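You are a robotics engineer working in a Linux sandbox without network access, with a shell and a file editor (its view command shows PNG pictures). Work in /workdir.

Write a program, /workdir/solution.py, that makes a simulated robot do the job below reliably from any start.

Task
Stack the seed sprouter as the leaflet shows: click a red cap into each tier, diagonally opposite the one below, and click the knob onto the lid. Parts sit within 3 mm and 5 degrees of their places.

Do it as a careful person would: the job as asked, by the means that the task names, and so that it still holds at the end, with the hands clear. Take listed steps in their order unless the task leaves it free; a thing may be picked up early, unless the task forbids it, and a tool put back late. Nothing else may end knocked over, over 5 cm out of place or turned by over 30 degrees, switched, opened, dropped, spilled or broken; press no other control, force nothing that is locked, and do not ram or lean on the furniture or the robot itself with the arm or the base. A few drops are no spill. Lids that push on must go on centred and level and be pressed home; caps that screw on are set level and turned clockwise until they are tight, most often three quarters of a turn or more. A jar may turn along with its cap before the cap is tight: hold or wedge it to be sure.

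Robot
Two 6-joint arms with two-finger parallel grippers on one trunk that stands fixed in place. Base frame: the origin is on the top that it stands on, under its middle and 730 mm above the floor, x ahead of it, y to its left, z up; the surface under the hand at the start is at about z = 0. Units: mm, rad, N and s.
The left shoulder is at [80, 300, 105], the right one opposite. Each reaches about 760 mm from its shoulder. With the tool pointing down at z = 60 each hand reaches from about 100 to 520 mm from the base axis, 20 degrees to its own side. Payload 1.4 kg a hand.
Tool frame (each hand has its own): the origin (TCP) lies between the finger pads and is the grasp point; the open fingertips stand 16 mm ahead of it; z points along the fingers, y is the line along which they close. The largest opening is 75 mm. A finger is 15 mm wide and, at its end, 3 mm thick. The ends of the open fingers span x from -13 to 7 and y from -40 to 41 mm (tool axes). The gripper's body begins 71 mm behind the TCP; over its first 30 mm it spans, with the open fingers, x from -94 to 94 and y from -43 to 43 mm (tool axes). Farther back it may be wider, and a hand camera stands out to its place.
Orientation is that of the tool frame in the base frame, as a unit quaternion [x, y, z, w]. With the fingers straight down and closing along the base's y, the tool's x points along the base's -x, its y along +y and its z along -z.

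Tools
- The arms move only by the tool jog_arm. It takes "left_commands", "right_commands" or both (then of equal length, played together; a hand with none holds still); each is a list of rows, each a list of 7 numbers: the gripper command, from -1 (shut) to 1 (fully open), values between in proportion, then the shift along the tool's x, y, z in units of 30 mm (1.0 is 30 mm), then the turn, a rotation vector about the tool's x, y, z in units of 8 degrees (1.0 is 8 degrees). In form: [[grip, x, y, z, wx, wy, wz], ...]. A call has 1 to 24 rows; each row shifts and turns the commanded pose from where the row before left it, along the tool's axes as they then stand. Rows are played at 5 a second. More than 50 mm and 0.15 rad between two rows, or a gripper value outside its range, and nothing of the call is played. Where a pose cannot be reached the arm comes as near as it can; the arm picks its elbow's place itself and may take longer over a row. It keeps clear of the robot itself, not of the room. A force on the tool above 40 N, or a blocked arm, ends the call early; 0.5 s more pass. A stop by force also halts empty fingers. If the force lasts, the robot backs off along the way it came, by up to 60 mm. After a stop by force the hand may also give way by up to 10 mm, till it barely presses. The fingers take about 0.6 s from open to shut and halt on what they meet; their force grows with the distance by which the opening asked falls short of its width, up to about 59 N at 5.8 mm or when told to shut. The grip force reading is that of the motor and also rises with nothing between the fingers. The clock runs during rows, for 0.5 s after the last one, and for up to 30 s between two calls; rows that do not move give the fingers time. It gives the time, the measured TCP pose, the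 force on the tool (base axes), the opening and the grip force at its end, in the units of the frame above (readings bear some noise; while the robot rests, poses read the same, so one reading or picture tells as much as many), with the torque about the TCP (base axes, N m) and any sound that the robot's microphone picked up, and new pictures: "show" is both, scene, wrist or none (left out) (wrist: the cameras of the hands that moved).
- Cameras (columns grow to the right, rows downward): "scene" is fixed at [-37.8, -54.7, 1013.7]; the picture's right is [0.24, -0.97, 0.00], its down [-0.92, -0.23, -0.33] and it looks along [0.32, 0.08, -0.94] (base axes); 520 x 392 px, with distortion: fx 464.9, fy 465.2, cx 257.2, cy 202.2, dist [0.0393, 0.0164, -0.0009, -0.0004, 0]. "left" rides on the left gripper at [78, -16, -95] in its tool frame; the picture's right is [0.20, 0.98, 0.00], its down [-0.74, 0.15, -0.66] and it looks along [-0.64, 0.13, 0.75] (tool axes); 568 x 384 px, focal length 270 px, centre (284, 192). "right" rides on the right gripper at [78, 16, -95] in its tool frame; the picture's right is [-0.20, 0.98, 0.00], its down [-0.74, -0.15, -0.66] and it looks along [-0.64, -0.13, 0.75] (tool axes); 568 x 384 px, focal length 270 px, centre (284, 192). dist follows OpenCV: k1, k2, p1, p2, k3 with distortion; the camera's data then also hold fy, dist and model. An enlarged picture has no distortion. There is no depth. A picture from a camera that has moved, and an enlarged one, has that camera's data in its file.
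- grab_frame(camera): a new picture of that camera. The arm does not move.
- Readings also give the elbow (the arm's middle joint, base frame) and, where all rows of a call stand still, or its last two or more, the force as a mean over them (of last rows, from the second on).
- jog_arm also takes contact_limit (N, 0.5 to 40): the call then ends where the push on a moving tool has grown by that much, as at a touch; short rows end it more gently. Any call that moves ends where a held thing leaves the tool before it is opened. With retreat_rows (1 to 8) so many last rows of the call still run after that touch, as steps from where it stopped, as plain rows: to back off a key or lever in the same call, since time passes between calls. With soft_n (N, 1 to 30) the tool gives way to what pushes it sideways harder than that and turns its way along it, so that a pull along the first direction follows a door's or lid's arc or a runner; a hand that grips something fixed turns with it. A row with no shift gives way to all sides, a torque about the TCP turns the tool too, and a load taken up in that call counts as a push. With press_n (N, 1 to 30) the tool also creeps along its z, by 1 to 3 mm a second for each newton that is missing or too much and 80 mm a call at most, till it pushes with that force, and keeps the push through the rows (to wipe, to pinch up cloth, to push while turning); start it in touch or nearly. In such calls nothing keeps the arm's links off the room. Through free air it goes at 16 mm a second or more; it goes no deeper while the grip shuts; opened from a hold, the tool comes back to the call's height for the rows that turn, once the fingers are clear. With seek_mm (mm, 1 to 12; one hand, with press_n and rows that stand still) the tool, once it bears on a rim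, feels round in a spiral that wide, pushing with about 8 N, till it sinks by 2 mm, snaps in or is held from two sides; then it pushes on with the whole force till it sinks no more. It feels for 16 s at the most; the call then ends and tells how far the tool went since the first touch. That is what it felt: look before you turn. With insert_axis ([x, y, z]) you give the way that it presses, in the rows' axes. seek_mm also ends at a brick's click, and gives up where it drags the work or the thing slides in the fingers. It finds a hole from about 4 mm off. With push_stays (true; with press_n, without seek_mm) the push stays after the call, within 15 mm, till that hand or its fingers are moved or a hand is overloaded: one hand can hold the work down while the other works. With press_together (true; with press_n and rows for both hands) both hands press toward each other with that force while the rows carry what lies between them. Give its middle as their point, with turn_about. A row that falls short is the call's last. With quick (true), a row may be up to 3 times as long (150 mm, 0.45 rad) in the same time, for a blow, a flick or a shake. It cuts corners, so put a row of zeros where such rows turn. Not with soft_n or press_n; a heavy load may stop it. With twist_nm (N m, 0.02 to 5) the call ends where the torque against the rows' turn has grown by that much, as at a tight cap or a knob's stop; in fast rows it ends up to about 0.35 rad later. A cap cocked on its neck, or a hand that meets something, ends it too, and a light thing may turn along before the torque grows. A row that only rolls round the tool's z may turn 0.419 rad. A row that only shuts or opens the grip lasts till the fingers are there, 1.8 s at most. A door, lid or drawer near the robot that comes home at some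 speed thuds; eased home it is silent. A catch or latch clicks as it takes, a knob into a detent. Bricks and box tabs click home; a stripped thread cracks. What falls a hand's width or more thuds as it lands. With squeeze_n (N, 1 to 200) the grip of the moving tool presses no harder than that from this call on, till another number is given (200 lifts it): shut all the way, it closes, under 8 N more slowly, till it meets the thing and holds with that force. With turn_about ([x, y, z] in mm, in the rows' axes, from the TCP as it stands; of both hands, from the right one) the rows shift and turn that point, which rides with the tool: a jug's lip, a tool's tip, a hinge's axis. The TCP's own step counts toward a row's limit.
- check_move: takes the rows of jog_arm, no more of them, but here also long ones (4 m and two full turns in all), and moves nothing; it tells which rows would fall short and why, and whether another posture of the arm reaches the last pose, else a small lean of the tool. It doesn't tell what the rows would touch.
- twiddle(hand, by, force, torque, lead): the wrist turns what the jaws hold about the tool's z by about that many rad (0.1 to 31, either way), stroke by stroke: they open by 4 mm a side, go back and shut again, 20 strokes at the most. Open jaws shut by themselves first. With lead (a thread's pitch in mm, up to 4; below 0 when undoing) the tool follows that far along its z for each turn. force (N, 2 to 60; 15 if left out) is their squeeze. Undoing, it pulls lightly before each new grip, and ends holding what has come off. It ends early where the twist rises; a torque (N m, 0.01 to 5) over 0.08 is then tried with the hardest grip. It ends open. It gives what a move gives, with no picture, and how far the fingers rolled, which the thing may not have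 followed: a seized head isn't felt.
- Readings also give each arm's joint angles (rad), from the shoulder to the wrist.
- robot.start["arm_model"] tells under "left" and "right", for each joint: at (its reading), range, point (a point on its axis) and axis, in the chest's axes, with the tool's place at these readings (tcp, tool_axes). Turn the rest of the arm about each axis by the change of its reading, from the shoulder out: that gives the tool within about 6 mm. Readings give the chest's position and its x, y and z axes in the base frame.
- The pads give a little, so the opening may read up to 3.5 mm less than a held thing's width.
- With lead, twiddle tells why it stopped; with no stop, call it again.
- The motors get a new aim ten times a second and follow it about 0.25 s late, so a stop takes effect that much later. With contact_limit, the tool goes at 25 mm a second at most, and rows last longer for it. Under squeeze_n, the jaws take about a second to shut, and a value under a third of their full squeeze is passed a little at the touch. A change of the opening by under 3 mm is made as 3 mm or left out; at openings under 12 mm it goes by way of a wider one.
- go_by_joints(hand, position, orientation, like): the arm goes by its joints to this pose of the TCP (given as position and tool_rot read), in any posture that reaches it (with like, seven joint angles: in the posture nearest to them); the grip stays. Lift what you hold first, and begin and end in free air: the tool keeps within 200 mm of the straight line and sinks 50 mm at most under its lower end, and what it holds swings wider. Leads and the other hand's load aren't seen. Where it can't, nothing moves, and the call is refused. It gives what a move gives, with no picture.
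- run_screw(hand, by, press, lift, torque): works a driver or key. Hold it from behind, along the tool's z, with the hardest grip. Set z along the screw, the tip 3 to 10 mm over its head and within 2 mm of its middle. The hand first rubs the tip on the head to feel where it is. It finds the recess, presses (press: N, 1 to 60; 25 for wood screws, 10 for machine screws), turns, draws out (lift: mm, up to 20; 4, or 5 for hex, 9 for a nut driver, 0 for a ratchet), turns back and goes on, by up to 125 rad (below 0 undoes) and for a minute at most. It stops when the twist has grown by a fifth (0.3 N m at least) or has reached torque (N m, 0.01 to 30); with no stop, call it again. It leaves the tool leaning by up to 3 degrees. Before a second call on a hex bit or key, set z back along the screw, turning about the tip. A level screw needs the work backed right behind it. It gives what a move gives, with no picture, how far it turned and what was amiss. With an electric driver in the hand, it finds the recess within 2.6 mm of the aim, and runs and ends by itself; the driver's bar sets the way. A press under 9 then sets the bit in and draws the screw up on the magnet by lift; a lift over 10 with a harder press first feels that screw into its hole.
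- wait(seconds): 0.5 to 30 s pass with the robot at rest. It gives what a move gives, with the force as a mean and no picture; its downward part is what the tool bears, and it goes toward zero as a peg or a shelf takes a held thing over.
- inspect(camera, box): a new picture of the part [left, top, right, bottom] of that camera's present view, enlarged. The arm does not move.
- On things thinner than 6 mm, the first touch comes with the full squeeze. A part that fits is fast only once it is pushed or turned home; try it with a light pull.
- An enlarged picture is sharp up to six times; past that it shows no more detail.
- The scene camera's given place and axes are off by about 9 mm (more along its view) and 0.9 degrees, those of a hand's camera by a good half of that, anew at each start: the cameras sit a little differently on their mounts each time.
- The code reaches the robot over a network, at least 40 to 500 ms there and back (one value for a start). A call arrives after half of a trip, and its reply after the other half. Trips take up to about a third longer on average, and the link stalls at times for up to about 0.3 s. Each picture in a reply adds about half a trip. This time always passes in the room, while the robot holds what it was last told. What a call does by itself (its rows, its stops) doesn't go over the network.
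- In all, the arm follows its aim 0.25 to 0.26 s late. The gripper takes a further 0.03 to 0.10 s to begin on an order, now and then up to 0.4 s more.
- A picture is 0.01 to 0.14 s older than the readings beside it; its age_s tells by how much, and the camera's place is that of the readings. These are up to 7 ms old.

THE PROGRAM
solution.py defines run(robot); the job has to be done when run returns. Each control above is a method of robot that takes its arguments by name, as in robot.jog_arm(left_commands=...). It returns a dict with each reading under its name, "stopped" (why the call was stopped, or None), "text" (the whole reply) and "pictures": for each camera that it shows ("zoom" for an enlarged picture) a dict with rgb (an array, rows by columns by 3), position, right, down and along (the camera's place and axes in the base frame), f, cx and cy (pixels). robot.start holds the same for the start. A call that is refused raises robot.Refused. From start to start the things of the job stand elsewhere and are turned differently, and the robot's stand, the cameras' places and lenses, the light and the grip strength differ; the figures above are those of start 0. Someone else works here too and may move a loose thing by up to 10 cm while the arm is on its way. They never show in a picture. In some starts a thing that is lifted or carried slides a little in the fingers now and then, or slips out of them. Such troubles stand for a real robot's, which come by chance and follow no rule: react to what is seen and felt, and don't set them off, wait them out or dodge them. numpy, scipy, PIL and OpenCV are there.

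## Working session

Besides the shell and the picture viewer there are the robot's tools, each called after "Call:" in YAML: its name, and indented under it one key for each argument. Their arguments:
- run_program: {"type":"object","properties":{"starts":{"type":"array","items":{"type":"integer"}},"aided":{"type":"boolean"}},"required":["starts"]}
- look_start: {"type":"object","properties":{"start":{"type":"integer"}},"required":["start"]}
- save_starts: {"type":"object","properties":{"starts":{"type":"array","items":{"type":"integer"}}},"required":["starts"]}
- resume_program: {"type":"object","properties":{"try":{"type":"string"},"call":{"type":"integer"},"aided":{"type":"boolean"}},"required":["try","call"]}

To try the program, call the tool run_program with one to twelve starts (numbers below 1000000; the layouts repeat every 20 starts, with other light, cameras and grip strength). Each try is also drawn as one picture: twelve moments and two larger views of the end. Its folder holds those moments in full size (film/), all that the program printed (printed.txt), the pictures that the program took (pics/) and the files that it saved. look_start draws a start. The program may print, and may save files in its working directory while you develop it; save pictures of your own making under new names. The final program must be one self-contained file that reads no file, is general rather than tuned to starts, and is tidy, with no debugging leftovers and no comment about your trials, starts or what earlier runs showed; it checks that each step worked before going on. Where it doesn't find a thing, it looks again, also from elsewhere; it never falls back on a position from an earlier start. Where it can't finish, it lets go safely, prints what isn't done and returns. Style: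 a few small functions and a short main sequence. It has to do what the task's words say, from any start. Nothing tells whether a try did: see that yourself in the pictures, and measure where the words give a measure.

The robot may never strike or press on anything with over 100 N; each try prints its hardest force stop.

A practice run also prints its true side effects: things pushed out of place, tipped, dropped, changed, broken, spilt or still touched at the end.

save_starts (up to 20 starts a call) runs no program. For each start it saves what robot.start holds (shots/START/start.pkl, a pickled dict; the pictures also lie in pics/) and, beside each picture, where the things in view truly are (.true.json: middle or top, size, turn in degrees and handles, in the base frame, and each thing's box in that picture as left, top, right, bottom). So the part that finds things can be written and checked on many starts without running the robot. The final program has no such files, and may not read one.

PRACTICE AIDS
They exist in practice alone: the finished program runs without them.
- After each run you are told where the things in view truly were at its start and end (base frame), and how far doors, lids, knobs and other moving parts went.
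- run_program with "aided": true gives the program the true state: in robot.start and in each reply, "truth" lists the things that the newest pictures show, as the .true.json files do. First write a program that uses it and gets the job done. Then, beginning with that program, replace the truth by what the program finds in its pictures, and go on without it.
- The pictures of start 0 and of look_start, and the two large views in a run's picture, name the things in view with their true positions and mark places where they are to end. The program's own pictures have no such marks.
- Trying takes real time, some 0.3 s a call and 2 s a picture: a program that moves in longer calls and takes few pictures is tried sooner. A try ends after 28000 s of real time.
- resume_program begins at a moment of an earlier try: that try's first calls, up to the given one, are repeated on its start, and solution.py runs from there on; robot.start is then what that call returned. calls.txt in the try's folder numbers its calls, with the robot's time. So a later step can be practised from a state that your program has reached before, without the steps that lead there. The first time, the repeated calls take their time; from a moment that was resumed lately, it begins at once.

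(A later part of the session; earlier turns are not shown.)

```bash
cd /workdir && for s in 64 68; do echo "## $s"; grep -v says runs/026_start$s/out.txt | grep -B13 -A5 'Trying again, as the tier does not go' | cut -c1-170; done
```

```text
## 64
===== tier 5
PLAN tier left 0.72 last  w 27 from [393.3 176.1  27.3] to [ 270.2 -155.   116.2] tilts 35 35
  [443 #90] confirm tier share 0.95 [ 0.  -1.7  1.5 -0.1 -1.   0.3] w 27.0
  [447 #91] confirm tier share 0.92 [-2.   1.7 -0.1 -0.1  0.6  0.4] w 27.0
  [458 #92] check_hold tier share 0.75 [ 5.  -6.2 -2.9 -0.4 -0.5  0.4] w 2.5
  [465] lower tier rest 7.8 [ 0.1 -0.1] ([271.0, -148.0, 146.0], 37.0, 0, [124.0, 169.0])
  [474] rub False ([277.0, -153.0, 102.0], -142.0, 0, [80.0, 124.0]) ([277.0, -153.0, 102.0], -142.0, 0, [80.0, 124.0])
  [478 #93] check_hold tier share 0.79 [-0.8  0.4 -0.2  1.5  0.4 -0.8] w 2.5
  [490] lower tier rest 8.4 [-1.  -0.2] ([271.0, -148.0, 147.0], 38.0, 1, [124.0, 170.0])
  [499] rub False ([267.0, -145.0, 145.0], 39.0, 1, [122.0, 169.0]) ([277.0, -153.0, 102.0], -142.0, 0, [80.0, 124.0])
  [503 #94] check_hold tier share 0.81 [ 0.1  0.2 -0.3  0.7  0.  -0. ] w 2.5
  [514] lower tier rest 8.3 [-0.5 -0.1] ([270.0, -148.0, 147.0], 38.0, 1, [124.0, 169.0])
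  [523] rub False ([276.0, -153.0, 102.0], -143.0, 0, [80.0, 124.0]) ([276.0, -153.0, 102.0], -143.0, 0, [80.0, 124.0])
Trying again, as the tier does not go into its seat
  [542] lower tier rest -1.5 [ 1.9 -2.1] ([275.0, 118.0, 33.0], 38.0, 1, [10.0, 56.0])
  [552 #95] <genexpr> tier share 0.87 [-1.2  2.  -1.9 -0.5 -0.6 -1. ] w 0.0
  [552 #95] examine tier True [ 269.  -154.7  100.7] lean 0 yaw -143 ([276.0, -153.0, 102.0], -143.0, 0, [80.0, 124.0])
  [555 #96] <genexpr> tier share 1.00 [-6.6  8.2 -0.6  1.6  0.6 -0.1] w 0.0
  [555 #96] examine tier True [271.  115.7  30.2] lean 1 yaw 37 ([276.0, 118.0, 32.0], 38.0, 0, [10.0, 54.0])
## 68
===== tier 5
PLAN tier left 0.83 last  w 27 from [475.2 350.4  31.8] to [315.2 -31.6 118.7] tilts 25 25
  [533 #95] confirm tier share 0.83 [-0.7 -6.3 -2.3 -0.4  0.5  0.3] w 27.0
  [537 #96] confirm tier share 0.61 [-4.1 -4.   0.1 -0.5 -0.4  0.5] w 27.0
  [551 #97] check_hold tier share 0.76 [-0.6  1.3 -0.4  0.  -0.2 -0.2] w 2.8
  [564] lower tier rest 4.8 [ 3.  -1.4] ([306.0, -37.0, 145.0], 51.0, 1, [121.0, 169.0])
  [573] rub False ([307.0, -36.0, 145.0], 50.0, 2, [121.0, 169.0]) ([299.0, -30.0, 102.0], -129.0, 0, [80.0, 124.0])
  [577 #98] check_hold tier share 0.73 [-0.  -0.1  0.1 -0.3  0.1 -0. ] w 2.8
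  [590] lower tier rest 4.9 [ 2.4 -3.2] ([307.0, -38.0, 145.0], 51.0, 2, [121.0, 169.0])
  [599] rub False ([307.0, -37.0, 145.0], 51.0, 2, [120.0, 169.0]) ([299.0, -30.0, 102.0], -129.0, 0, [80.0, 124.0])
  [603 #99] check_hold tier share 0.73 [ 0.1 -0.1 -0.1 -0.2  0.1 -0.1] w 2.8
  [613] lower tier rest 5.0 [ 2.  -2.5] ([305.0, -37.0, 145.0], 51.0, 1, [122.0, 169.0])
  [622] rub False ([306.0, -37.0, 145.0], 51.0, 1, [121.0, 168.0]) ([299.0, -30.0, 102.0], -129.0, 0, [80.0, 124.0])
Trying again, as the tier does not go into its seat
  [636] lower tier rest -0.9 [ 1.1 -0.2] ([413.0, 86.0, 22.0], 51.0, 0, [0.0, 44.0])
  [646 #100] <genexpr> tier share 0.89 [ 1.5  7.5  1.4 -0.5  0.5 -0.4] w 0.0
  [646 #100] examine tier True [316.  -30.4 102.8] lean 0 yaw -131 ([299.0, -30.0, 102.0], -129.0, 0, [80.0, 124.0])
  [649 #101] <genexpr> tier share 0.99 [ 5.  -3.4  1.6  0.7 -0.4  0.4] w 0.0
  [649 #101] examine tier True [431.3  76.1  22.6] lean 1 yaw 50 ([413.0, 86.0, 22.0], 51.0, 0, [0.0, 44.0])
```

```bash
cd /workdir && wc -l src/*.py && cat src/a_geom.py src/b_world.py src/c_arm.py
```

```text
  121 src/a_geom.py
  123 src/b_world.py
  190 src/c_arm.py
  306 src/d_vision.py
  224 src/e_survey.py
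   98 src/f_look.py
  131 src/g_plan.py
  117 src/h_find.py
  180 src/i_handle.py
   47 src/j_main.py
 1537 total
"""Stacks a seed sprouter: three tiers with a siphon cap each, the lid and its knob.

Poses are 4 x 4 matrices in mm, often in batches. A part's frame has its origin in the
middle of its underside. Everything is found and measured with the two hand cameras.
"""
from collections import namedtuple

import cv2
import numpy as np
from numpy import pi, radians
from numpy.linalg import inv, norm
from scipy import ndimage
from scipy.sparse.csgraph import dijkstra
from scipy.spatial.transform import Rotation


class Trouble(Exception):
    """A step did not work."""


# ---------------------------------------------------------------- geometry

def move(x=0, y=0, z=0):
    shift = np.stack(np.broadcast_arrays(x, y, z), -1)
    pose = np.tile(np.eye(4), shift.shape[:-1] + (1, 1))
    pose[..., :3, 3] = shift
    return pose


def turn(axis, angle):
    i, j = {'x': (1, 2), 'y': (2, 0), 'z': (0, 1)}[axis]
    pose = np.tile(np.eye(4), np.shape(angle) + (1, 1))
    pose[..., i, i] = pose[..., j, j] = np.cos(angle)
    pose[..., j, i] = np.sin(angle)
    pose[..., i, j] = -np.sin(angle)
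    return pose


def twist(step):
    """The pose for a shift and a rotation vector."""
    pose = np.eye(4)
    pose[:3, :3] = cv2.Rodrigues(np.array(step[3:], float))[0]
    pose[:3, 3] = step[:3]
    return pose


def untwist(pose):
    return np.r_[pose[:3, 3], Rotation.from_matrix(pose[:3, :3]).as_rotvec()]


def apply(pose, points):
    return np.asarray(points, float) @ np.swapaxes(pose[..., :3, :3], -1, -2) + (
        pose[..., None, :3, 3] if pose.ndim > 2 else pose[:3, 3])


def grid(*axes):
    return [a.ravel() for a in np.meshgrid(*axes, indexing='ij')]


def heading(pose):
    return np.arctan2(pose[..., 1, 0], pose[..., 0, 0])


def lean(pose):
    """Angle between a pose's z and the vertical."""
    return np.arccos(np.clip(pose[..., 2, 2], -1, 1))


def levelled(pose):
    return move(*pose[:3, 3]) @ turn('z', heading(pose))


def pointing_down(yaw, tilt):
    """Tool orientation with the camera looking toward yaw; tilt swings the fingers that way."""
    return turn('z', yaw) @ turn('y', pi - np.asarray(tilt))


# ---------------------------------------------------------------- arm kinematics

SIDES = {'left': 1, 'right': -1}
SHOULDER, UPPER, FORE, BEND, NECK, HAND = (20, 0, 104.9), 264, 252.2, 0.2402, 73.9, (44, 0, 166.4)
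LOW = np.array([-2.583, -1.535, 0.035, -1.535, 0.035, -2.059])
HIGH = np.array([3.019, 2.059, 3.054, 1.535, 3.106, 2.059])
STICTION = np.array([4, 7, 9, 6, 7, 7]) * 1e-3
STIFFNESS = np.array([80, 80, 80, 10, 10, 10]) * 1e3


def links(side, joints):
    """Frames of the upper arm, forearm, wrist and tool."""
    a, b, c, d, e, f = np.moveaxis(np.asarray(joints), -1, 0)
    upper = move(60, 300 * side) @ turn('z', -side * a) @ move(*SHOULDER) @ turn('y', b)
    fore = upper @ move(z=UPPER) @ turn('y', c - BEND)
    wrist = fore @ move(z=FORE) @ turn('y', d + BEND)
    tool = wrist @ move(z=NECK) @ turn('x', side * (pi / 2 - e)) @ turn('z', -side * f) @ move(*HAND)
    return upper, fore, wrist, tool


def forward(side, joints):
    return links(side, joints)[-1]


def inverse(side, tool):
    """Joints for a tool pose; NaN where it is out of reach."""
    x, y, z = np.moveaxis(tool[..., :3, 3] - tool[..., :3, :3] @ HAND - [60, 300 * side, SHOULDER[2]], -1, 0)
    swing = np.arctan2(y, x)
    local = turn('z', -swing) @ tool
    pitch = np.arctan2(local[..., 0, 2], local[..., 2, 2]) % (2 * pi)
    sway = -np.arcsin(np.clip(local[..., 1, 2], -1, 1))
    roll = heading(turn('x', -sway) @ turn('y', -pitch) @ local)
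    out, up = np.hypot(x, y) - SHOULDER[0] - NECK * np.sin(pitch), z - NECK * np.cos(pitch)
    cos = (out ** 2 + up ** 2 - UPPER ** 2 - FORE ** 2) / (2 * UPPER * FORE)
    elbow = np.arccos(np.where(np.abs(cos) < 1, cos, np.nan))
    lift = np.arctan2(out, up) - np.arctan2(FORE * np.sin(elbow), UPPER + FORE * cos)
    return np.stack([-side * swing, lift, elbow + BEND, pitch - lift - elbow - BEND,
                     pi / 2 - side * sway, -side * roll], -1)


def slack(joints):
    """How far the nearest joint is from its stop."""
    return np.nan_to_num(np.minimum(joints - LOW, HIGH - joints).min(-1), nan=-1)


# ---------------------------------------------------------------- parts and room

HALF, CORNER, WALL, BOARD, BOARD_HALVES = 62, 18, 3, 10, (150, 120)
HEIGHT = {'base': 50, 'tier': 44, 'lid': 23, 'cap': 22, 'knob': 28}
RADIUS = {'base': 80, 'tier': 80, 'lid': 80, 'cap': 9, 'knob': 15}
NEEDED = {'base': 1, 'tier': 3, 'lid': 1, 'cap': 3, 'knob': 1}
ROUND = ('cap', 'knob')
FOOT, LID_TOP, PEG, NOZZLE, LEAFLET_WIDTH = 7, 12, 6, (28, 28), 420
NOWHERE = move(x=-2000)


class Part:
    def __init__(self, kind, pose):
        self.kind, self.pose = kind, pose
        self.known = False      # it has been measured from close by and not been disturbed since

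    @property
    def middle(self):
        return apply(self.pose, [0, 0, HEIGHT[self.kind] / 2])

    def distance(self, points):
        """Signed distance of points from the part's surface."""
        x, y, z = np.moveaxis(apply(inv(self.pose), points), -1, 0)
        height = HEIGHT[self.kind]
        if self.kind in ROUND:
            return prism(np.hypot(x, y) - RADIUS[self.kind], z, height)
        side = box(np.abs(x) - HALF + CORNER, np.abs(y) - HALF + CORNER) - CORNER
        if self.kind == 'lid':
            return np.minimum(prism(side, z, LID_TOP), prism(np.hypot(x, y) - PEG, z, height))
        return np.minimum(prism(np.abs(side + WALL / 2) - WALL / 2, z, height), prism(side, z, 6))

    def balls(self):
        """Spheres (x, y, z, radius) that cover the part."""
        height = HEIGHT[self.kind]
        if self.kind in ROUND:
            return np.array([[0, 0, height / 2, RADIUS[self.kind] + 2]])
        x, y, z = grid(np.linspace(-54, 54, 5), np.linspace(-54, 54, 5), [8] if self.kind == 'lid' else [8, height - 8])
        return np.c_[x, y, z, np.full(len(x), 8)]


def like(pose, other, kind):
    """The symmetric twin of a pose that is nearest to another pose."""
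    period = {'tier': pi, 'base': pi / 2, 'lid': pi / 2}[kind]
    return pose @ turn('z', period * np.round(heading(inv(pose) @ other) / period))


def box(a, b):
    return np.hypot(np.maximum(a, 0), np.maximum(b, 0)) + np.minimum(np.maximum(a, b), 0)


def prism(side, z, height):
    return box(side, np.abs(z - height / 2) - height / 2)


def hand_balls(side, width):
    """Spheres that cover the gripper and its camera, in the tool frame."""
    slices = ((14, -3, 5, 2), (5, -12, 4, 3), (-7, -24, 3, 4), (-20, -36, 1, 6), (-33, -52, -1, 9), (-56, -82, -5, 13))
    balls = [(x, y * (width / 2 + r), z, r) for z, far, near, r in slices
             for x in np.linspace(far, near, 3 if z > 0 else 4) for y in (-1, 1)]
    balls += [(x, y, -76, 27) for x in (-70, -44, -18) for y in (-24, 24)]
    balls += [(-44, 0, -120, 33), (-44, 0, -165, 36), (30, -8 * side, -118, 14), (87, -18 * side, -106, 17)]
    return np.array(balls, float)


class World:
    """What is known of the table: parts, boards and the leaflet."""

    def __init__(self):
        self.arms, self.parts, self.stack, self.boards = [], [], [], []
        self.table = 65                      # until all is found, nothing goes lower than this
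        self.leaflet = (405, -430, 230)      # foot line and both ends; at first, wherever it may stand

    def loose(self, kind):
        return [p for p in self.parts if p.kind == kind and p not in self.stack]

    @property
    def top(self):
        return [p for p in self.stack if p.kind not in ROUND][-1]

    def update(self, part, pose):
        """Note a measured pose; the whole stack goes along with a part of it."""
        part.known = True
        if part not in self.stack:
            part.pose = pose
            return
        change = levelled(like(pose, part.pose, part.kind)) @ inv(part.pose)
        for other in self.stack:
            other.pose = change @ other.pose

    def landing(self, eye, place):
        """Where a small thing that shows at this place lies: there, or on a big part in the line of sight."""
        for part in sorted((p for p in self.parts if p.kind not in ROUND), key=lambda p: -p.pose[2, 3]):
            point = eye + (place - eye) * (part.pose[2, 3] + 16 - eye[2]) / (place[2] - eye[2])
            if np.abs(apply(inv(part.pose), point)[:2]).max() < HALF - 6:
                return point
        return place

    def board_distance(self, points):
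        """Signed distance from the boards' outlines, seen from above."""
        sides = [np.abs(apply(inv(board), points)[..., :2]) - BOARD_HALVES for board in self.boards]
        return np.min([box(s[..., 0], s[..., 1]) for s in sides] + [np.full(points.shape[:-1], 999)], axis=0)

    def floor(self, points):
        return BOARD * (self.board_distance(points) < 0)

    def floor_distance(self, points):
        return np.minimum(points[..., 2] - self.table, box(self.board_distance(points), points[..., 2] - BOARD))

    def leaflet_distance(self, points):
        x, y, z = np.moveaxis(points, -1, 0)
        foot, right, left = self.leaflet
        return box(np.maximum(0.94 * (foot - x) + 0.34 * z, z - 270), np.maximum(right - y, y - left))

    def distance(self, points, ignore=()):
        """Distance from everything that stands on the table."""
        x, y, z = np.moveaxis(points, -1, 0)
        pole, column = np.hypot(x, y), np.hypot(x - 60, np.abs(y) - 300)
        plate = box(np.abs(x - 60) - 36, np.abs(np.abs(y) - 300) - 100)
        found = [self.leaflet_distance(points), pole - 38, box(pole - 55, z - 70), box(column - 42, z - 130),
                 box(plate, z - 20)]
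        return np.min(found + [p.distance(points) for p in self.parts if p not in ignore], axis=0)


# ---------------------------------------------------------------- moving an arm

PARKED = np.array([-1.0, -0.3, 1.6, 1.3, 1.57, 0])
MARGIN = 18


class Arm:
    """One arm. Its poses and joints are the true ones, as far as its calibration knows them."""

    def __init__(self, robot, name, world):
        self.robot, self.name, self.side, self.world = robot, name, SIDES[name], world
        self.sag, self.balance, self.tips = np.zeros(6), np.ones(3, np.float32), None
        self.grip, self.held, self.hold, self.snaps = 1., None, None, 0
        self.random = np.random.default_rng(0)
        self.note(robot.start)
        self.aim, self.offset = self.read.copy(), np.zeros(6)
        picture = robot.start['pictures'][name]
        camera = move(*picture['position'])
        camera[:3, :3] = Rotation.from_matrix(np.c_[picture['right'], picture['down'], picture['along']]).as_matrix()
        self.mount = self.told_mount = inv(self.tool) @ camera

    def note(self, reply):
        pose = move(*reply[self.name + '_position'])
        pose[:3, :3] = Rotation.from_quat(reply[self.name + '_tool_rot']).as_matrix()
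        self.reply, self.read = reply, inverse(self.side, pose)
        self.width = reply[self.name + '_width']
        self.snaps += 'snap' in str(reply.get('heard'))

    @property
    def joints(self):
        return self.read + self.offset

    @property
    def tool(self):
        return forward(self.side, self.joints)

    def reachable(self, tools, spare=0.05):
        return slack(inverse(self.side, tools) - self.offset) > spare

    def clearance(self, joints, width=None, ignore=(), load=None):
        """Least distance of arm, hand and load from the things, and from the floor."""
        balls = hand_balls(self.side, self.width if width is None else width)
        if load is not None:
            balls = np.r_[balls, load]
        upper, fore, wrist, tool = links(self.side, joints)
        points = np.concatenate([apply(tool, balls[:, :3]), apply(wrist, [[0, 0, 0], [45, 0, NECK], [-45, 0, NECK]]),
                                 apply(fore, [[0, 0, 130], [0, 0, 190]])], -2)
        radii = np.r_[balls[:, 3], [42] * 5]
        things = self.world.distance(points, (*ignore, self.held)) - radii
        x, y, z = np.moveaxis(apply(inv(upper), points[..., :-5, :]), -1, 0)
        own = box(np.hypot(x, y), np.abs(z - UPPER / 2) - UPPER / 2) - 50 - radii[:-5]
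        return np.minimum(things.min(-1), own.min(-1)), (self.world.floor_distance(points) - radii).min(-1)

    def room(self, joints):
        """Clearance of the arm as it is now, with what it carries."""
        load = None
        if self.held:
            load = self.held.balls()
            load[:, :3] = apply(self.hold, load[:, :3])
        return np.minimum(*self.clearance(joints, load=load))

    def route(self, goal):
        """Waypoints to the goal: the shortest free way through a random roadmap."""
        ends = np.array([self.joints, goal])
        end_room, end_places = self.room(ends), forward(self.side, ends)[:, :3, 3]

        def free(a, b):
            path = np.linspace(a, b, int(np.abs(b - a).max() / 0.04) + 2)
            away = norm(forward(self.side, path)[:, None, :3, 3] - end_places, axis=-1)
            return (self.room(path) > np.minimum(MARGIN, (end_room - 1 + 0.1 * away).min(1))).all()

        if free(*ends):
            return [goal]
        for spread in (0.2, 0.35, 0.55):
            nodes = ends[0] + self.random.uniform(-0.1, 1.1, (400, 1)).clip(0, 1) * (goal - ends[0])
            nodes += self.random.normal(0, spread, nodes.shape) * [0.7, 1, 1, 1, 0.6, 0.6]
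            nodes = nodes[slack(nodes - self.offset) > 0.08]
            nodes = np.r_[ends, nodes[self.room(nodes) > MARGIN + 5][:70]]
            places = np.c_[forward(self.side, nodes)[:, :3, 3] * [1, 1, 1.5], nodes * 120]
            cost, checked = norm(places[:, None] - places, axis=-1) + 40, set()
            for _ in range(400):
                before = dijkstra(cost, indices=1, return_predecessors=True)[1]
                path = [0]
                while path[-1] >= 0 and path[-1] != 1:
                    path.append(before[path[-1]])
                if path[-1] < 0:
                    break
                for a, b in zip(path, path[1:]):
                    if (a, b) not in checked and not free(nodes[a], nodes[b]):
                        cost[a, b] = cost[b, a] = 0
                        break
                    checked.add((a, b))
                else:
                    return nodes[path[1:]]
        raise Trouble('no free way for the %s arm' % self.name)

    def jog(self, rows, **options):
        for i in range(0, len(rows), 24):
            self.note(self.robot.jog_arm(**{self.name + '_commands': rows[i:i + 24]}, **options))
            if self.reply['stopped']:
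                return False
        return True

    def rest(self, count):
        return [[self.grip, 0, 0, 0, 0, 0, 0]] * count

    def rows(self, aims, step=26):
        """Rows of jog_arm that lead from the present aim through these ones, straight in the joints."""
        rows = []
        for aim in aims:
            tools = forward(self.side, np.linspace(self.aim, aim, 12))
            length = norm(np.diff(tools[:, :3, 3], axis=0), axis=1).max() * 11
            count = int(max(length / step, np.abs(aim - self.aim).sum() / 0.14)) + 1
            tools = forward(self.side, np.linspace(self.aim, aim, count + 1))
            rows += [[self.grip, *(untwist(d) / np.repeat([30, radians(8)], 3)).tolist()]
                     for d in inv(tools[:-1]) @ tools[1:]]
            rows += self.rest(1)
            self.aim = aim
        return rows

    def send(self, aim):
        """Give the motors an absolute aim close by."""
        self.aim = np.clip(aim, LOW + 0.004, HIGH - 0.004)
        pose = forward(self.side, self.aim)
        try:
            self.note(self.robot.go_by_joints(
                hand=self.name, position=pose[:3, 3].tolist(), like=np.insert(self.aim, 2, 0).tolist(),
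                orientation=Rotation.from_matrix(pose[:3, :3]).as_quat().tolist()))
        except self.robot.Refused as refusal:
            raise Trouble('the %s arm cannot move so: %s' % (self.name, refusal))
        if self.reply['stopped']:
            raise Trouble('the %s arm stopped: %s' % (self.name, self.reply['stopped']))

    def regain(self, toward=PARKED):
        """After a stop the robot's aim is not known: set it where the arm is, or a little way back."""
        for share in (0, 0.04, 0.1, 0.2):
            try:
                return self.send(self.read + self.sag + share * (toward - self.read))
            except Trouble:
                continue
        raise Trouble('the %s arm is stuck' % self.name)

    def travel(self, goal):
        """Go through free air to these joints; the other arm first makes way."""
        for other in self.world.arms:
            if other is not self and goal is not PARKED and np.abs(other.joints - PARKED).max() > 0.15:
                other.travel(PARKED)
        start, aims = self.read, [joints - self.offset + self.sag for joints in self.route(goal)]
        if not self.jog(self.rows(aims) + self.rest(2)) or np.abs(goal - self.joints).max() > 0.08:
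            why = self.reply['stopped'] or 'it fell short'
            self.regain(start)
            raise Trouble('the %s arm stopped on its way: %s' % (self.name, why))

    def go(self, tool):
        self.travel(inverse(self.side, tool))

    def step(self, tool, learn=0.4):
        """One step to a near pose, aiming beyond it by as much as the joints stick."""
        goal = inverse(self.side, tool)
        if np.isnan(goal).any():
            raise Trouble('a pose is out of reach')
        self.send(goal - self.offset + self.sag + STICTION * np.tanh((goal - self.joints) / 1.5e-3))
        self.sag = np.clip(self.sag + learn * np.clip(goal - self.joints, -0.01, 0.01), -0.03, 0.03)
        return self.tool[:3, 3] - tool[:3, 3]

    def settle(self, tool, within=0.6, tries=6):
        for _ in range(tries):
            if norm(self.step(tool)) < within:
                break

    def line(self, tool, pitch=14, learn=0.3):
        """Go straight to a pose."""
        start = self.tool
        change = untwist(inv(start) @ tool)
        count = int(max(norm(change[:3]) / pitch, norm(change[3:]) / 0.12)) + 1
        for i in range(1, count + 1):
            error = self.step(start @ twist(change * i / count), learn)
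        return error

    def bearing(self, tool, force):
        """The aim at which the hand stays at a pose and pushes its part straight down: the joints are springs."""
        joints = inverse(self.side, tool)
        levers = (forward(self.side, joints + 1e-4 * np.eye(6)) @ self.hold - tool @ self.hold)[:, 2, 3] / 1e-4
        return np.clip(joints - self.offset + self.sag - force * levers / STIFFNESS, LOW + 0.004, HIGH - 0.004)

    def open(self, width=75, **options):
        self.grip = float(np.clip(width / 37.5 - 1, -1, 1))
        self.jog(self.rest(2), **options)
```

```bash
cd /workdir && cat src/d_vision.py
```

```text
# ---------------------------------------------------------------- measuring parts in a picture

FRAME, FOCAL = np.array([568, 384]), 270.3
RIB_Z, RIB_PITCH, RIB_END, GAP_END, GAP_ROWS = 5, 8, 48, 16, (24, 32)
HOLES = np.array([[r * np.cos(a), r * np.sin(a), LID_TOP] for r in (30.2, 42.2) for a in np.arange(12) * pi / 6])


def ring(radius, z):
    angle = np.linspace(0, 2 * pi, 48, endpoint=False) + pi / 48
    return np.c_[radius * np.cos(angle), radius * np.sin(angle), np.full(48, z)]


def square(half, z):
    points = ring(CORNER, z)
    points[:, :2] += np.sign(points[:, :2]) * (half - CORNER)
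    return points


SOLIDS = {      # convex pieces that make up a part's outline
    'base': [np.r_[square(HALF, 0), square(HALF, 50)]],
    'tier': [np.r_[square(HALF, 0), square(HALF, 44)]],
    'lid': [np.r_[square(HALF, FOOT), square(HALF, LID_TOP)]],
    'cap': [np.r_[ring(9, 0), ring(9, 20.5), ring(7.5, 22)]],
    'knob': [np.r_[ring(11, 0), ring(11, 15)], np.r_[ring(11, 14), ring(15, 17), ring(15, 24.5), ring(9.5, 28)]]}


def blur(image, sigma):
    return cv2.GaussianBlur(image, (0, 0), sigma)


class View:
    """A picture of a hand camera. Poses that are fitted to it are in the camera's frame."""

    def __init__(self, arm, picture):
        self.arm, self.read, self.width = arm, arm.read.copy(), arm.width
        self.raw, self.f, self.centre = picture['rgb'], picture['f'], np.array([picture['cx'], picture['cy']])

    @property
    def camera(self):
        return forward(self.arm.side, self.read + self.arm.offset) @ self.arm.mount

    @property
    def rgb(self):
        return self.raw.astype(np.float32) * self.arm.balance

    def pixels(self, points):
        return self.centre + self.f * points[..., :2] / np.maximum(points[..., 2:], 1)

    def ground(self, pixels, z):
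        """Where these pixels' rays meet the level z."""
        camera, flat = self.camera, (np.asarray(pixels) - self.centre) / self.f
        rays = np.concatenate([flat, np.ones_like(flat[..., :1])], -1) @ camera[:3, :3].T
        return camera[:3, 3] + rays * (z - camera[2, 3]) / np.minimum(rays[..., 2:], -0.05)

    def sample(self, image, pixels):
        at = (pixels - 0.5).astype(np.float32)
        return cv2.remap(image, at[..., 0], at[..., 1], cv2.INTER_LINEAR, borderValue=[np.nan] * 3)

    def rectify(self, image, plane, half, step):
        x, y = np.meshgrid(*[np.arange(-half, half + step / 2, step)] * 2)
        return self.sample(image, self.pixels(apply(plane, np.stack([x, y, 0 * x], -1))))

    def cover(self, pieces):
        """Mask of convex pieces, given in the camera's frame."""
        mask = np.zeros(self.raw.shape[:2], np.uint8)
        for points in pieces:
            hull = cv2.convexHull(np.clip(self.pixels(points) - 0.5, -4000, 4000).astype(np.float32))
            cv2.fillConvexPoly(mask, np.rint(hull * 8).astype(np.int32), 1, shift=3)
        return mask > 0

    def hand(self):
        """Mask of the gripper."""
        levels = [(16.5, -6, 1.5), (4, -15, 3.5), (-8, -29, 6.5), (-31, -58, 17), (-44, -94, 25), (-71, -94, 25)]
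        pieces = [np.array([[x, side * (self.width / 2 + y), z] for z, far, thick in pair
                            for x in (far, 8) for y in (-0.7, thick + 1)])
                  for side in (-1, 1) for pair in zip(levels, levels[1:])]
        pieces.append(np.stack(grid([-94, 9], [-52, 52], [-56, -80]), -1))
        return self.cover([apply(inv(self.arm.mount), piece) for piece in pieces])

    def masked(self, image):
        return np.where(self.hand(), np.float32(np.nan), image.astype(np.float32))

    def brightness(self):
        return self.masked(self.rgb @ np.float32([0.1, 0.3, 0.6]))

    def colour(self, name):
        """Mask of the pixels that have this thing's colour."""
        rgb = blur(self.rgb, 0.7)
        hue, fullness, value = cv2.split(cv2.cvtColor(rgb, cv2.COLOR_RGB2HSV))
        if name == 'cap':
            return rgb @ np.float32([0.68, -2, 1]) > 6
        if name in ('base', 'lid'):
            return (hue > 32) & (hue < 62) & (fullness > 0.27) & (value > 60)
        if name == 'table':
            return (hue > 70) & (hue < 160) & (fullness > 0.1) & (value > 35)
        if name == 'board':
            return (hue > 13) & (hue < 32) & (fullness > 0.2) & (value > 35)
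        return (fullness < 0.2) & (rgb @ np.float32([0.5, -0.91, 0.5]) > 0) & (value > (135 if name == 'paper' else 75))


def solve(view, pose, points, pixels, normals, scale, prior=None):
    """Fit a pose so that model points fall on lines seen in the picture; gives the misses in mm too."""
    for _ in range(3):
        seen = apply(pose, points)
        miss = ((view.pixels(seen) - pixels) * normals).sum(1) * seen[:, 2] / view.f
        push = np.c_[normals, -(normals * seen[:, :2]).sum(1) / seen[:, 2]] @ pose[:3, :3]
        slope = np.c_[push, np.cross(points, push)]
        weighted = slope.T / (1 + (miss / scale) ** 2) ** 2
        matrix, vector = weighted @ slope + np.diag([1e-4] * 3 + [0.1] * 3), weighted @ miss
        if prior is not None:
            matrix += np.diag(prior[1])
            vector -= prior[1] * untwist(inv(pose) @ prior[0])
        pose = pose @ twist(-np.linalg.solve(matrix, vector))
    return pose, miss


def peaks(response, offsets):
    """Place and height of each row's peak."""
    response = np.nan_to_num(response, nan=-1e3)
    at = np.clip(response.argmax(1), 1, len(offsets) - 2)
    a, b, c = (response[np.arange(len(at)), at + i] for i in (-1, 0, 1))
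    fine = np.clip(0.5 * (a - c) / np.minimum(a - 2 * b + c, -1e-9), -1, 1)
    return offsets[at] + fine * (offsets[1] - offsets[0]), np.where((b >= a) & (b >= c) & (a + c > -900), b, 0)


def rib_profiles(view, image, pose, points, across, reach, sideways):
    offsets = np.arange(-reach - 3, reach + 3.01, 0.2)
    line = points[:, None] + offsets[:, None] * across
    along = np.array([across[1], across[0], 0])
    mean = np.mean([view.sample(image, view.pixels(apply(pose, line + s * along))) for s in sideways], 0)
    return ndimage.gaussian_filter1d(mean, 2.5, axis=1), offsets[15:-15]


def ridges(view, image, pose, points, reach):
    """Offsets and strengths of the ribs near these points of a tier."""
    light, offsets = rib_profiles(view, image, pose, points, np.array([0, 1, 0]), reach, (-2, -1, 0, 1, 2))
    before, after = light[:, 5:-25], light[:, 25:-5]
    return peaks(light[:, 15:-15] - 0.5 * (before + after) - 0.3 * np.abs(before - after), offsets)


def rib_marks(view, image, pose, reach):
    """Points of the ribs and of their ends, the pixels where they show, and the directions across."""
    rows = np.arange(-RIB_END, RIB_END + 1, RIB_PITCH)
    x, y = grid(np.arange(-44, 45, 8), rows)
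    points = np.c_[x, y, 0 * x + RIB_Z][~((x > GAP_END) & np.isin(y, GAP_ROWS))]
    sets = [(points, np.array([0, 1, 0]), *ridges(view, image, pose, points, reach))]
    for way, ends in ((-1, 0 * rows - RIB_END), (1, np.where(np.isin(rows, GAP_ROWS), GAP_END, RIB_END))):
        points, across = np.c_[ends, rows, 0 * rows + RIB_Z], np.array([way, 0, 0])
        (on, offsets), (off, _) = (rib_profiles(view, image, pose, points, across, reach, s)
                                   for s in ((-0.4, 0, 0.4), (-2.5, 2.5)))
        sets.append((points, across, *peaks(-6 * np.gradient(on - off, axis=1)[:, 15:-15], offsets)))
    marks = []
    for points, across, offset, strength in sets:
        found = (points + offset[:, None] * across)[strength > 5]
        pixels = view.pixels(apply(pose, found))
        along = view.pixels(apply(pose, found + 0.1 * across[[1, 0, 2]])) - pixels
        marks.append((points[strength > 5], pixels, along[:, ::-1] * [-1, 1] / norm(along, axis=1, keepdims=True)))
    return [np.concatenate(m) for m in zip(*marks)]


def rib_grid_shift(view, image, pose):
    """The ribs repeat: the shift and the half turn that explain their whole pattern best."""
    x, y = grid(np.arange(-73, 74, 2), np.arange(-80, 81, RIB_PITCH))
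    points = np.c_[x, y, 0 * x + RIB_Z]
    strength = ridges(view, image, pose, points, 0.8)[1]
    visible = ~np.isnan(view.sample(image, view.pixels(apply(pose, points))[None])[0])
    evidence = visible * np.clip(strength / max(np.percentile(strength[visible], 80), 5) - 0.4, -0.3, 0.3)
    along, across, half = grid(np.arange(-20, 21, 2), np.arange(-24, 25, RIB_PITCH), (0, pi))
    changes = move(along, across) @ turn('z', half)
    u, v, _ = np.moveaxis(np.rint(apply(inv(changes), points)), -1, 0)
    ribs = (np.abs(v) <= RIB_END) & (u > -RIB_END) & (u < np.where(np.isin(v, GAP_ROWS), GAP_END, RIB_END))
    return changes[(ribs @ evidence - half - 0.05 * np.hypot(along, across)).argmax()]


def fit_tier(view, pose, search=False, image=None):
    """A tier's pose from its ribs, and the share of them that fit."""
    image = view.brightness() if image is None else image
    for stage, (reach, scale) in enumerate(((3.5, 2), (3, 1), (2, 0.5), (3, 1), (2, 0.5), (1.2, 0.3), (1, 0.2))):
        marks = rib_marks(view, image, pose, reach)
        if len(marks[0]) < 30:
            return pose, 0
        pose, miss = solve(view, pose, *marks, scale)
        if search and stage == 2:
            pose = pose @ rib_grid_shift(view, image, pose)
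    ends = marks[0][:, 0] % RIB_PITCH == 0
    return pose, (np.abs(miss) < 0.3).sum() / 174 * ((np.abs(miss[ends]) < 0.6).sum() > 4)


def align_ribs(view, image, pose, span=30):
    """Slide, lift and turn a rough pose until the rib pattern lines up."""
    x, y = np.meshgrid(*[np.arange(-56, 57)] * 2)
    pattern = (np.exp(-((y + 4) % RIB_PITCH - 4) ** 2 / 2.4) * (np.abs(x) < RIB_END) * (np.abs(y) < 52)).astype(np.float32)
    best = (-1, pose)
    for lift, angle in zip(*grid(np.linspace(-0.7, 0.7, 5) * span, radians((-4, 0, 4)))):
        plane = pose @ move(z=RIB_Z + lift) @ turn('z', angle)
        flat = view.rectify(image, plane, 56 + span, 1)
        flat = np.nan_to_num(flat - blur(np.nan_to_num(flat, nan=120), 3)).clip(-12, 12)
        _, score, _, at = cv2.minMaxLoc(cv2.matchTemplate(flat, pattern - blur(pattern, 3), cv2.TM_CCORR))
        if score > best[0]:
            best = (score, plane @ move(at[0] - span, at[1] - span, -RIB_Z))
    return best[1]


def outline(view, pose, kind):
    """Model points along a part's silhouette, their pixels and the outward directions."""
    pieces = [(points, view.pixels(apply(pose, points)).astype(np.float32)) for points in SOLIDS[kind]]
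    hulls = [cv2.convexHull(pixels, returnPoints=False).ravel() for _, pixels in pieces]
    found = []
    for i, ((points, pixels), hull) in enumerate(zip(pieces, hulls)):
        hull = np.r_[hull, hull[0]]
        edges = np.diff(pixels[hull], axis=0)
        length = np.r_[0, np.cumsum(norm(edges, axis=1) + 1e-6)]
        at = (np.arange(120) + 0.5) / 120 * length[-1]
        spaced = np.stack([np.interp(at, length, c) for c in points[hull].T], -1)
        edge = edges[np.searchsorted(length, at) - 1]
        seen = view.pixels(apply(pose, spaced))
        others = [p[h] for j, ((_, p), h) in enumerate(zip(pieces, hulls)) if j != i]
        keep = [all(cv2.pointPolygonTest(o, tuple(p), True) < -1 for o in others) for p in seen]
        found.append((spaced[keep], seen[keep], (edge[:, ::-1] * [1, -1] / norm(edge, axis=1, keepdims=True))[keep]))
    return [np.concatenate(f) for f in zip(*found)]


def edge_marks(view, mask, rgb, pose, kind, reach):
    """Where the part's colour ends near its silhouette, sharpened on the picture's own edge."""
    points, pixels, normals = outline(view, pose, kind)
    blurred = max(2.5, 1.3 * view.f / max(pose[2, 3], 50))
    offsets = np.arange(-reach - blurred - 5, reach + blurred + 5, 0.5)
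    line = pixels[:, None] + offsets[:, None] * normals[:, None]
    drop = -ndimage.gaussian_filter1d(view.sample(mask, line), 3, axis=1, order=1, truncate=2.5) * 7.5
    offset, strength = peaks(drop * (1 - 0.3 * np.abs(offsets) / offsets[-1]), offsets)
    change = norm(ndimage.gaussian_filter1d(view.sample(rgb, line), 1.5, axis=1, order=1), axis=-1)
    beyond = np.abs(offsets - offset[:, None] - 0.3 * blurred) / blurred
    offset, sharp = peaks(change * np.clip(2.5 - 2 * beyond, 0, 1), offsets)
    good = (strength > 0.45) & (sharp > 0)
    return points[good], (pixels + offset[:, None] * normals)[good], normals[good], max(np.isfinite(sharp + drop.sum(1)).sum(), 0.3 * len(points))


def hole_marks(view, pose, reach):
    """The lid's holes that show near their places, as two marks each."""
    x, y = grid(*[np.linspace(-reach, reach, 21)] * 2)
    pixels = view.pixels(apply(pose, HOLES[:, None] + np.c_[x, y, 0 * x]))
    red = view.sample(view.masked(view.rgb[..., 0]), pixels)
    dark = np.clip(0.85 - red / (np.percentile(red, 70, axis=1, keepdims=True) + 1), 0, 1)
    area = dark.mean(1) * (2 * reach) ** 2
    good = (area > 0.4) & (area < 9)
    centres = (dark[good, :, None] * pixels[good]).sum(1) / dark[good].sum(1, keepdims=True)
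    return np.repeat(HOLES[good], 2, 0), np.repeat(centres, 2, 0), np.tile(np.eye(2), (good.sum(), 1))


def fit_outline(view, pose, kind, reach=6, firmness=1):
    """An opaque part's pose from its silhouette, and the share of that which fits."""
    mask, rgb = view.masked(view.colour(kind)), view.rgb
    per_mm, prior = view.f / max(pose[2, 3], 50), (pose, firmness * np.repeat([0.01, 100], 3))
    for stage in (reach, reach, reach / 2, reach / 2, 1.5, 1, 0.6):
        *marks, count = edge_marks(view, mask, rgb, pose, kind, max(2, stage * per_mm))
        edges = len(marks[0])
        if kind == 'lid' and stage <= 1.5:
            marks = [np.r_[m, h] for m, h in zip(marks, hole_marks(view, pose, 4))]
        if len(marks[0]) < 20:
            return pose, 0
        pose, miss = solve(view, pose, *marks, max(stage / 2, 0.5 / per_mm), prior)
    fits = np.abs(miss) < max(0.35, 0.8 / per_mm)
    return pose, fits[:edges].sum() / count


def fit(view, part, pose, reach=4):
    """Refine a part's pose (in the camera's frame) that is right to within reach."""
    if part.kind != 'tier':
        return fit_outline(view, pose, part.kind, reach)
    image = view.brightness()
    return fit_tier(view, align_ribs(view, image, pose, reach + 2) if reach > 4 else pose, reach > 4, image)


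def axial(pose):
    """The same pose of a round part, turned about its axis so that y is level."""
    return move(*pose[:3, 3]) @ turn('z', np.arctan2(pose[1, 2], pose[0, 2])) @ turn('y', lean(pose))


def open_end(view, pose):
    """Whether the end face that a cap shows agrees with the pose (1) or not (-1); 0 if none shows well."""
    facing = pose[:3, 2] @ pose[:3, 3] / norm(pose[:3, 3])
    face = np.array([ring(r, HEIGHT['cap'] * (facing < 0)) for r in (1.5, 3, 4.2, 6.3)])
    red = view.sample(view.masked(blur(view.rgb[..., 0], 1)), view.pixels(apply(pose, face)))
    if abs(facing) < 0.42 or np.isnan(red).mean() > 0.3:
        return 0
    low, high = np.nanpercentile(red, (8, 85))
    return np.sign(facing * (0.77 - low / high))


AXES = (lambda yaw, tilt: turn('z', yaw) @ turn('y', tilt))(*grid(radians(np.arange(0, 360, 8)), radians(np.arange(0, 181, 7.5))))


def match_axes(view, kind, place, mask):
    """For each direction of a round part's axis: how badly its silhouette fits a patch, and its pose."""
    ways, camera = ring(1, 0)[::2, :2], view.camera
    poses = move(*place) @ AXES @ move(z=-HEIGHT[kind] / 2)
    middle = view.pixels(apply(inv(camera), place))
    seen = ((np.argwhere(mask)[:, ::-1] + 0.5 - middle) @ ways.T).max(0)
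    model = ((view.pixels(apply(inv(camera) @ poses, np.concatenate(SOLIDS[kind])[::2])) - middle) @ ways.T).max(1)
    terms = np.concatenate([np.broadcast_to(ways, model.shape + (2,)), model[..., None]], -1)
    factors = np.linalg.pinv(terms) @ seen
    misses = (terms @ factors[..., None])[..., 0] - seen
    rays = np.c_[(middle + factors[:, :2] - view.centre) / view.f, np.ones(len(AXES))]
    poses[:, :3, 3] += apply(camera, rays * apply(inv(camera), place)[2] / factors[:, 2:]) - place
    return misses.std(1) / seen.mean(), poses
```

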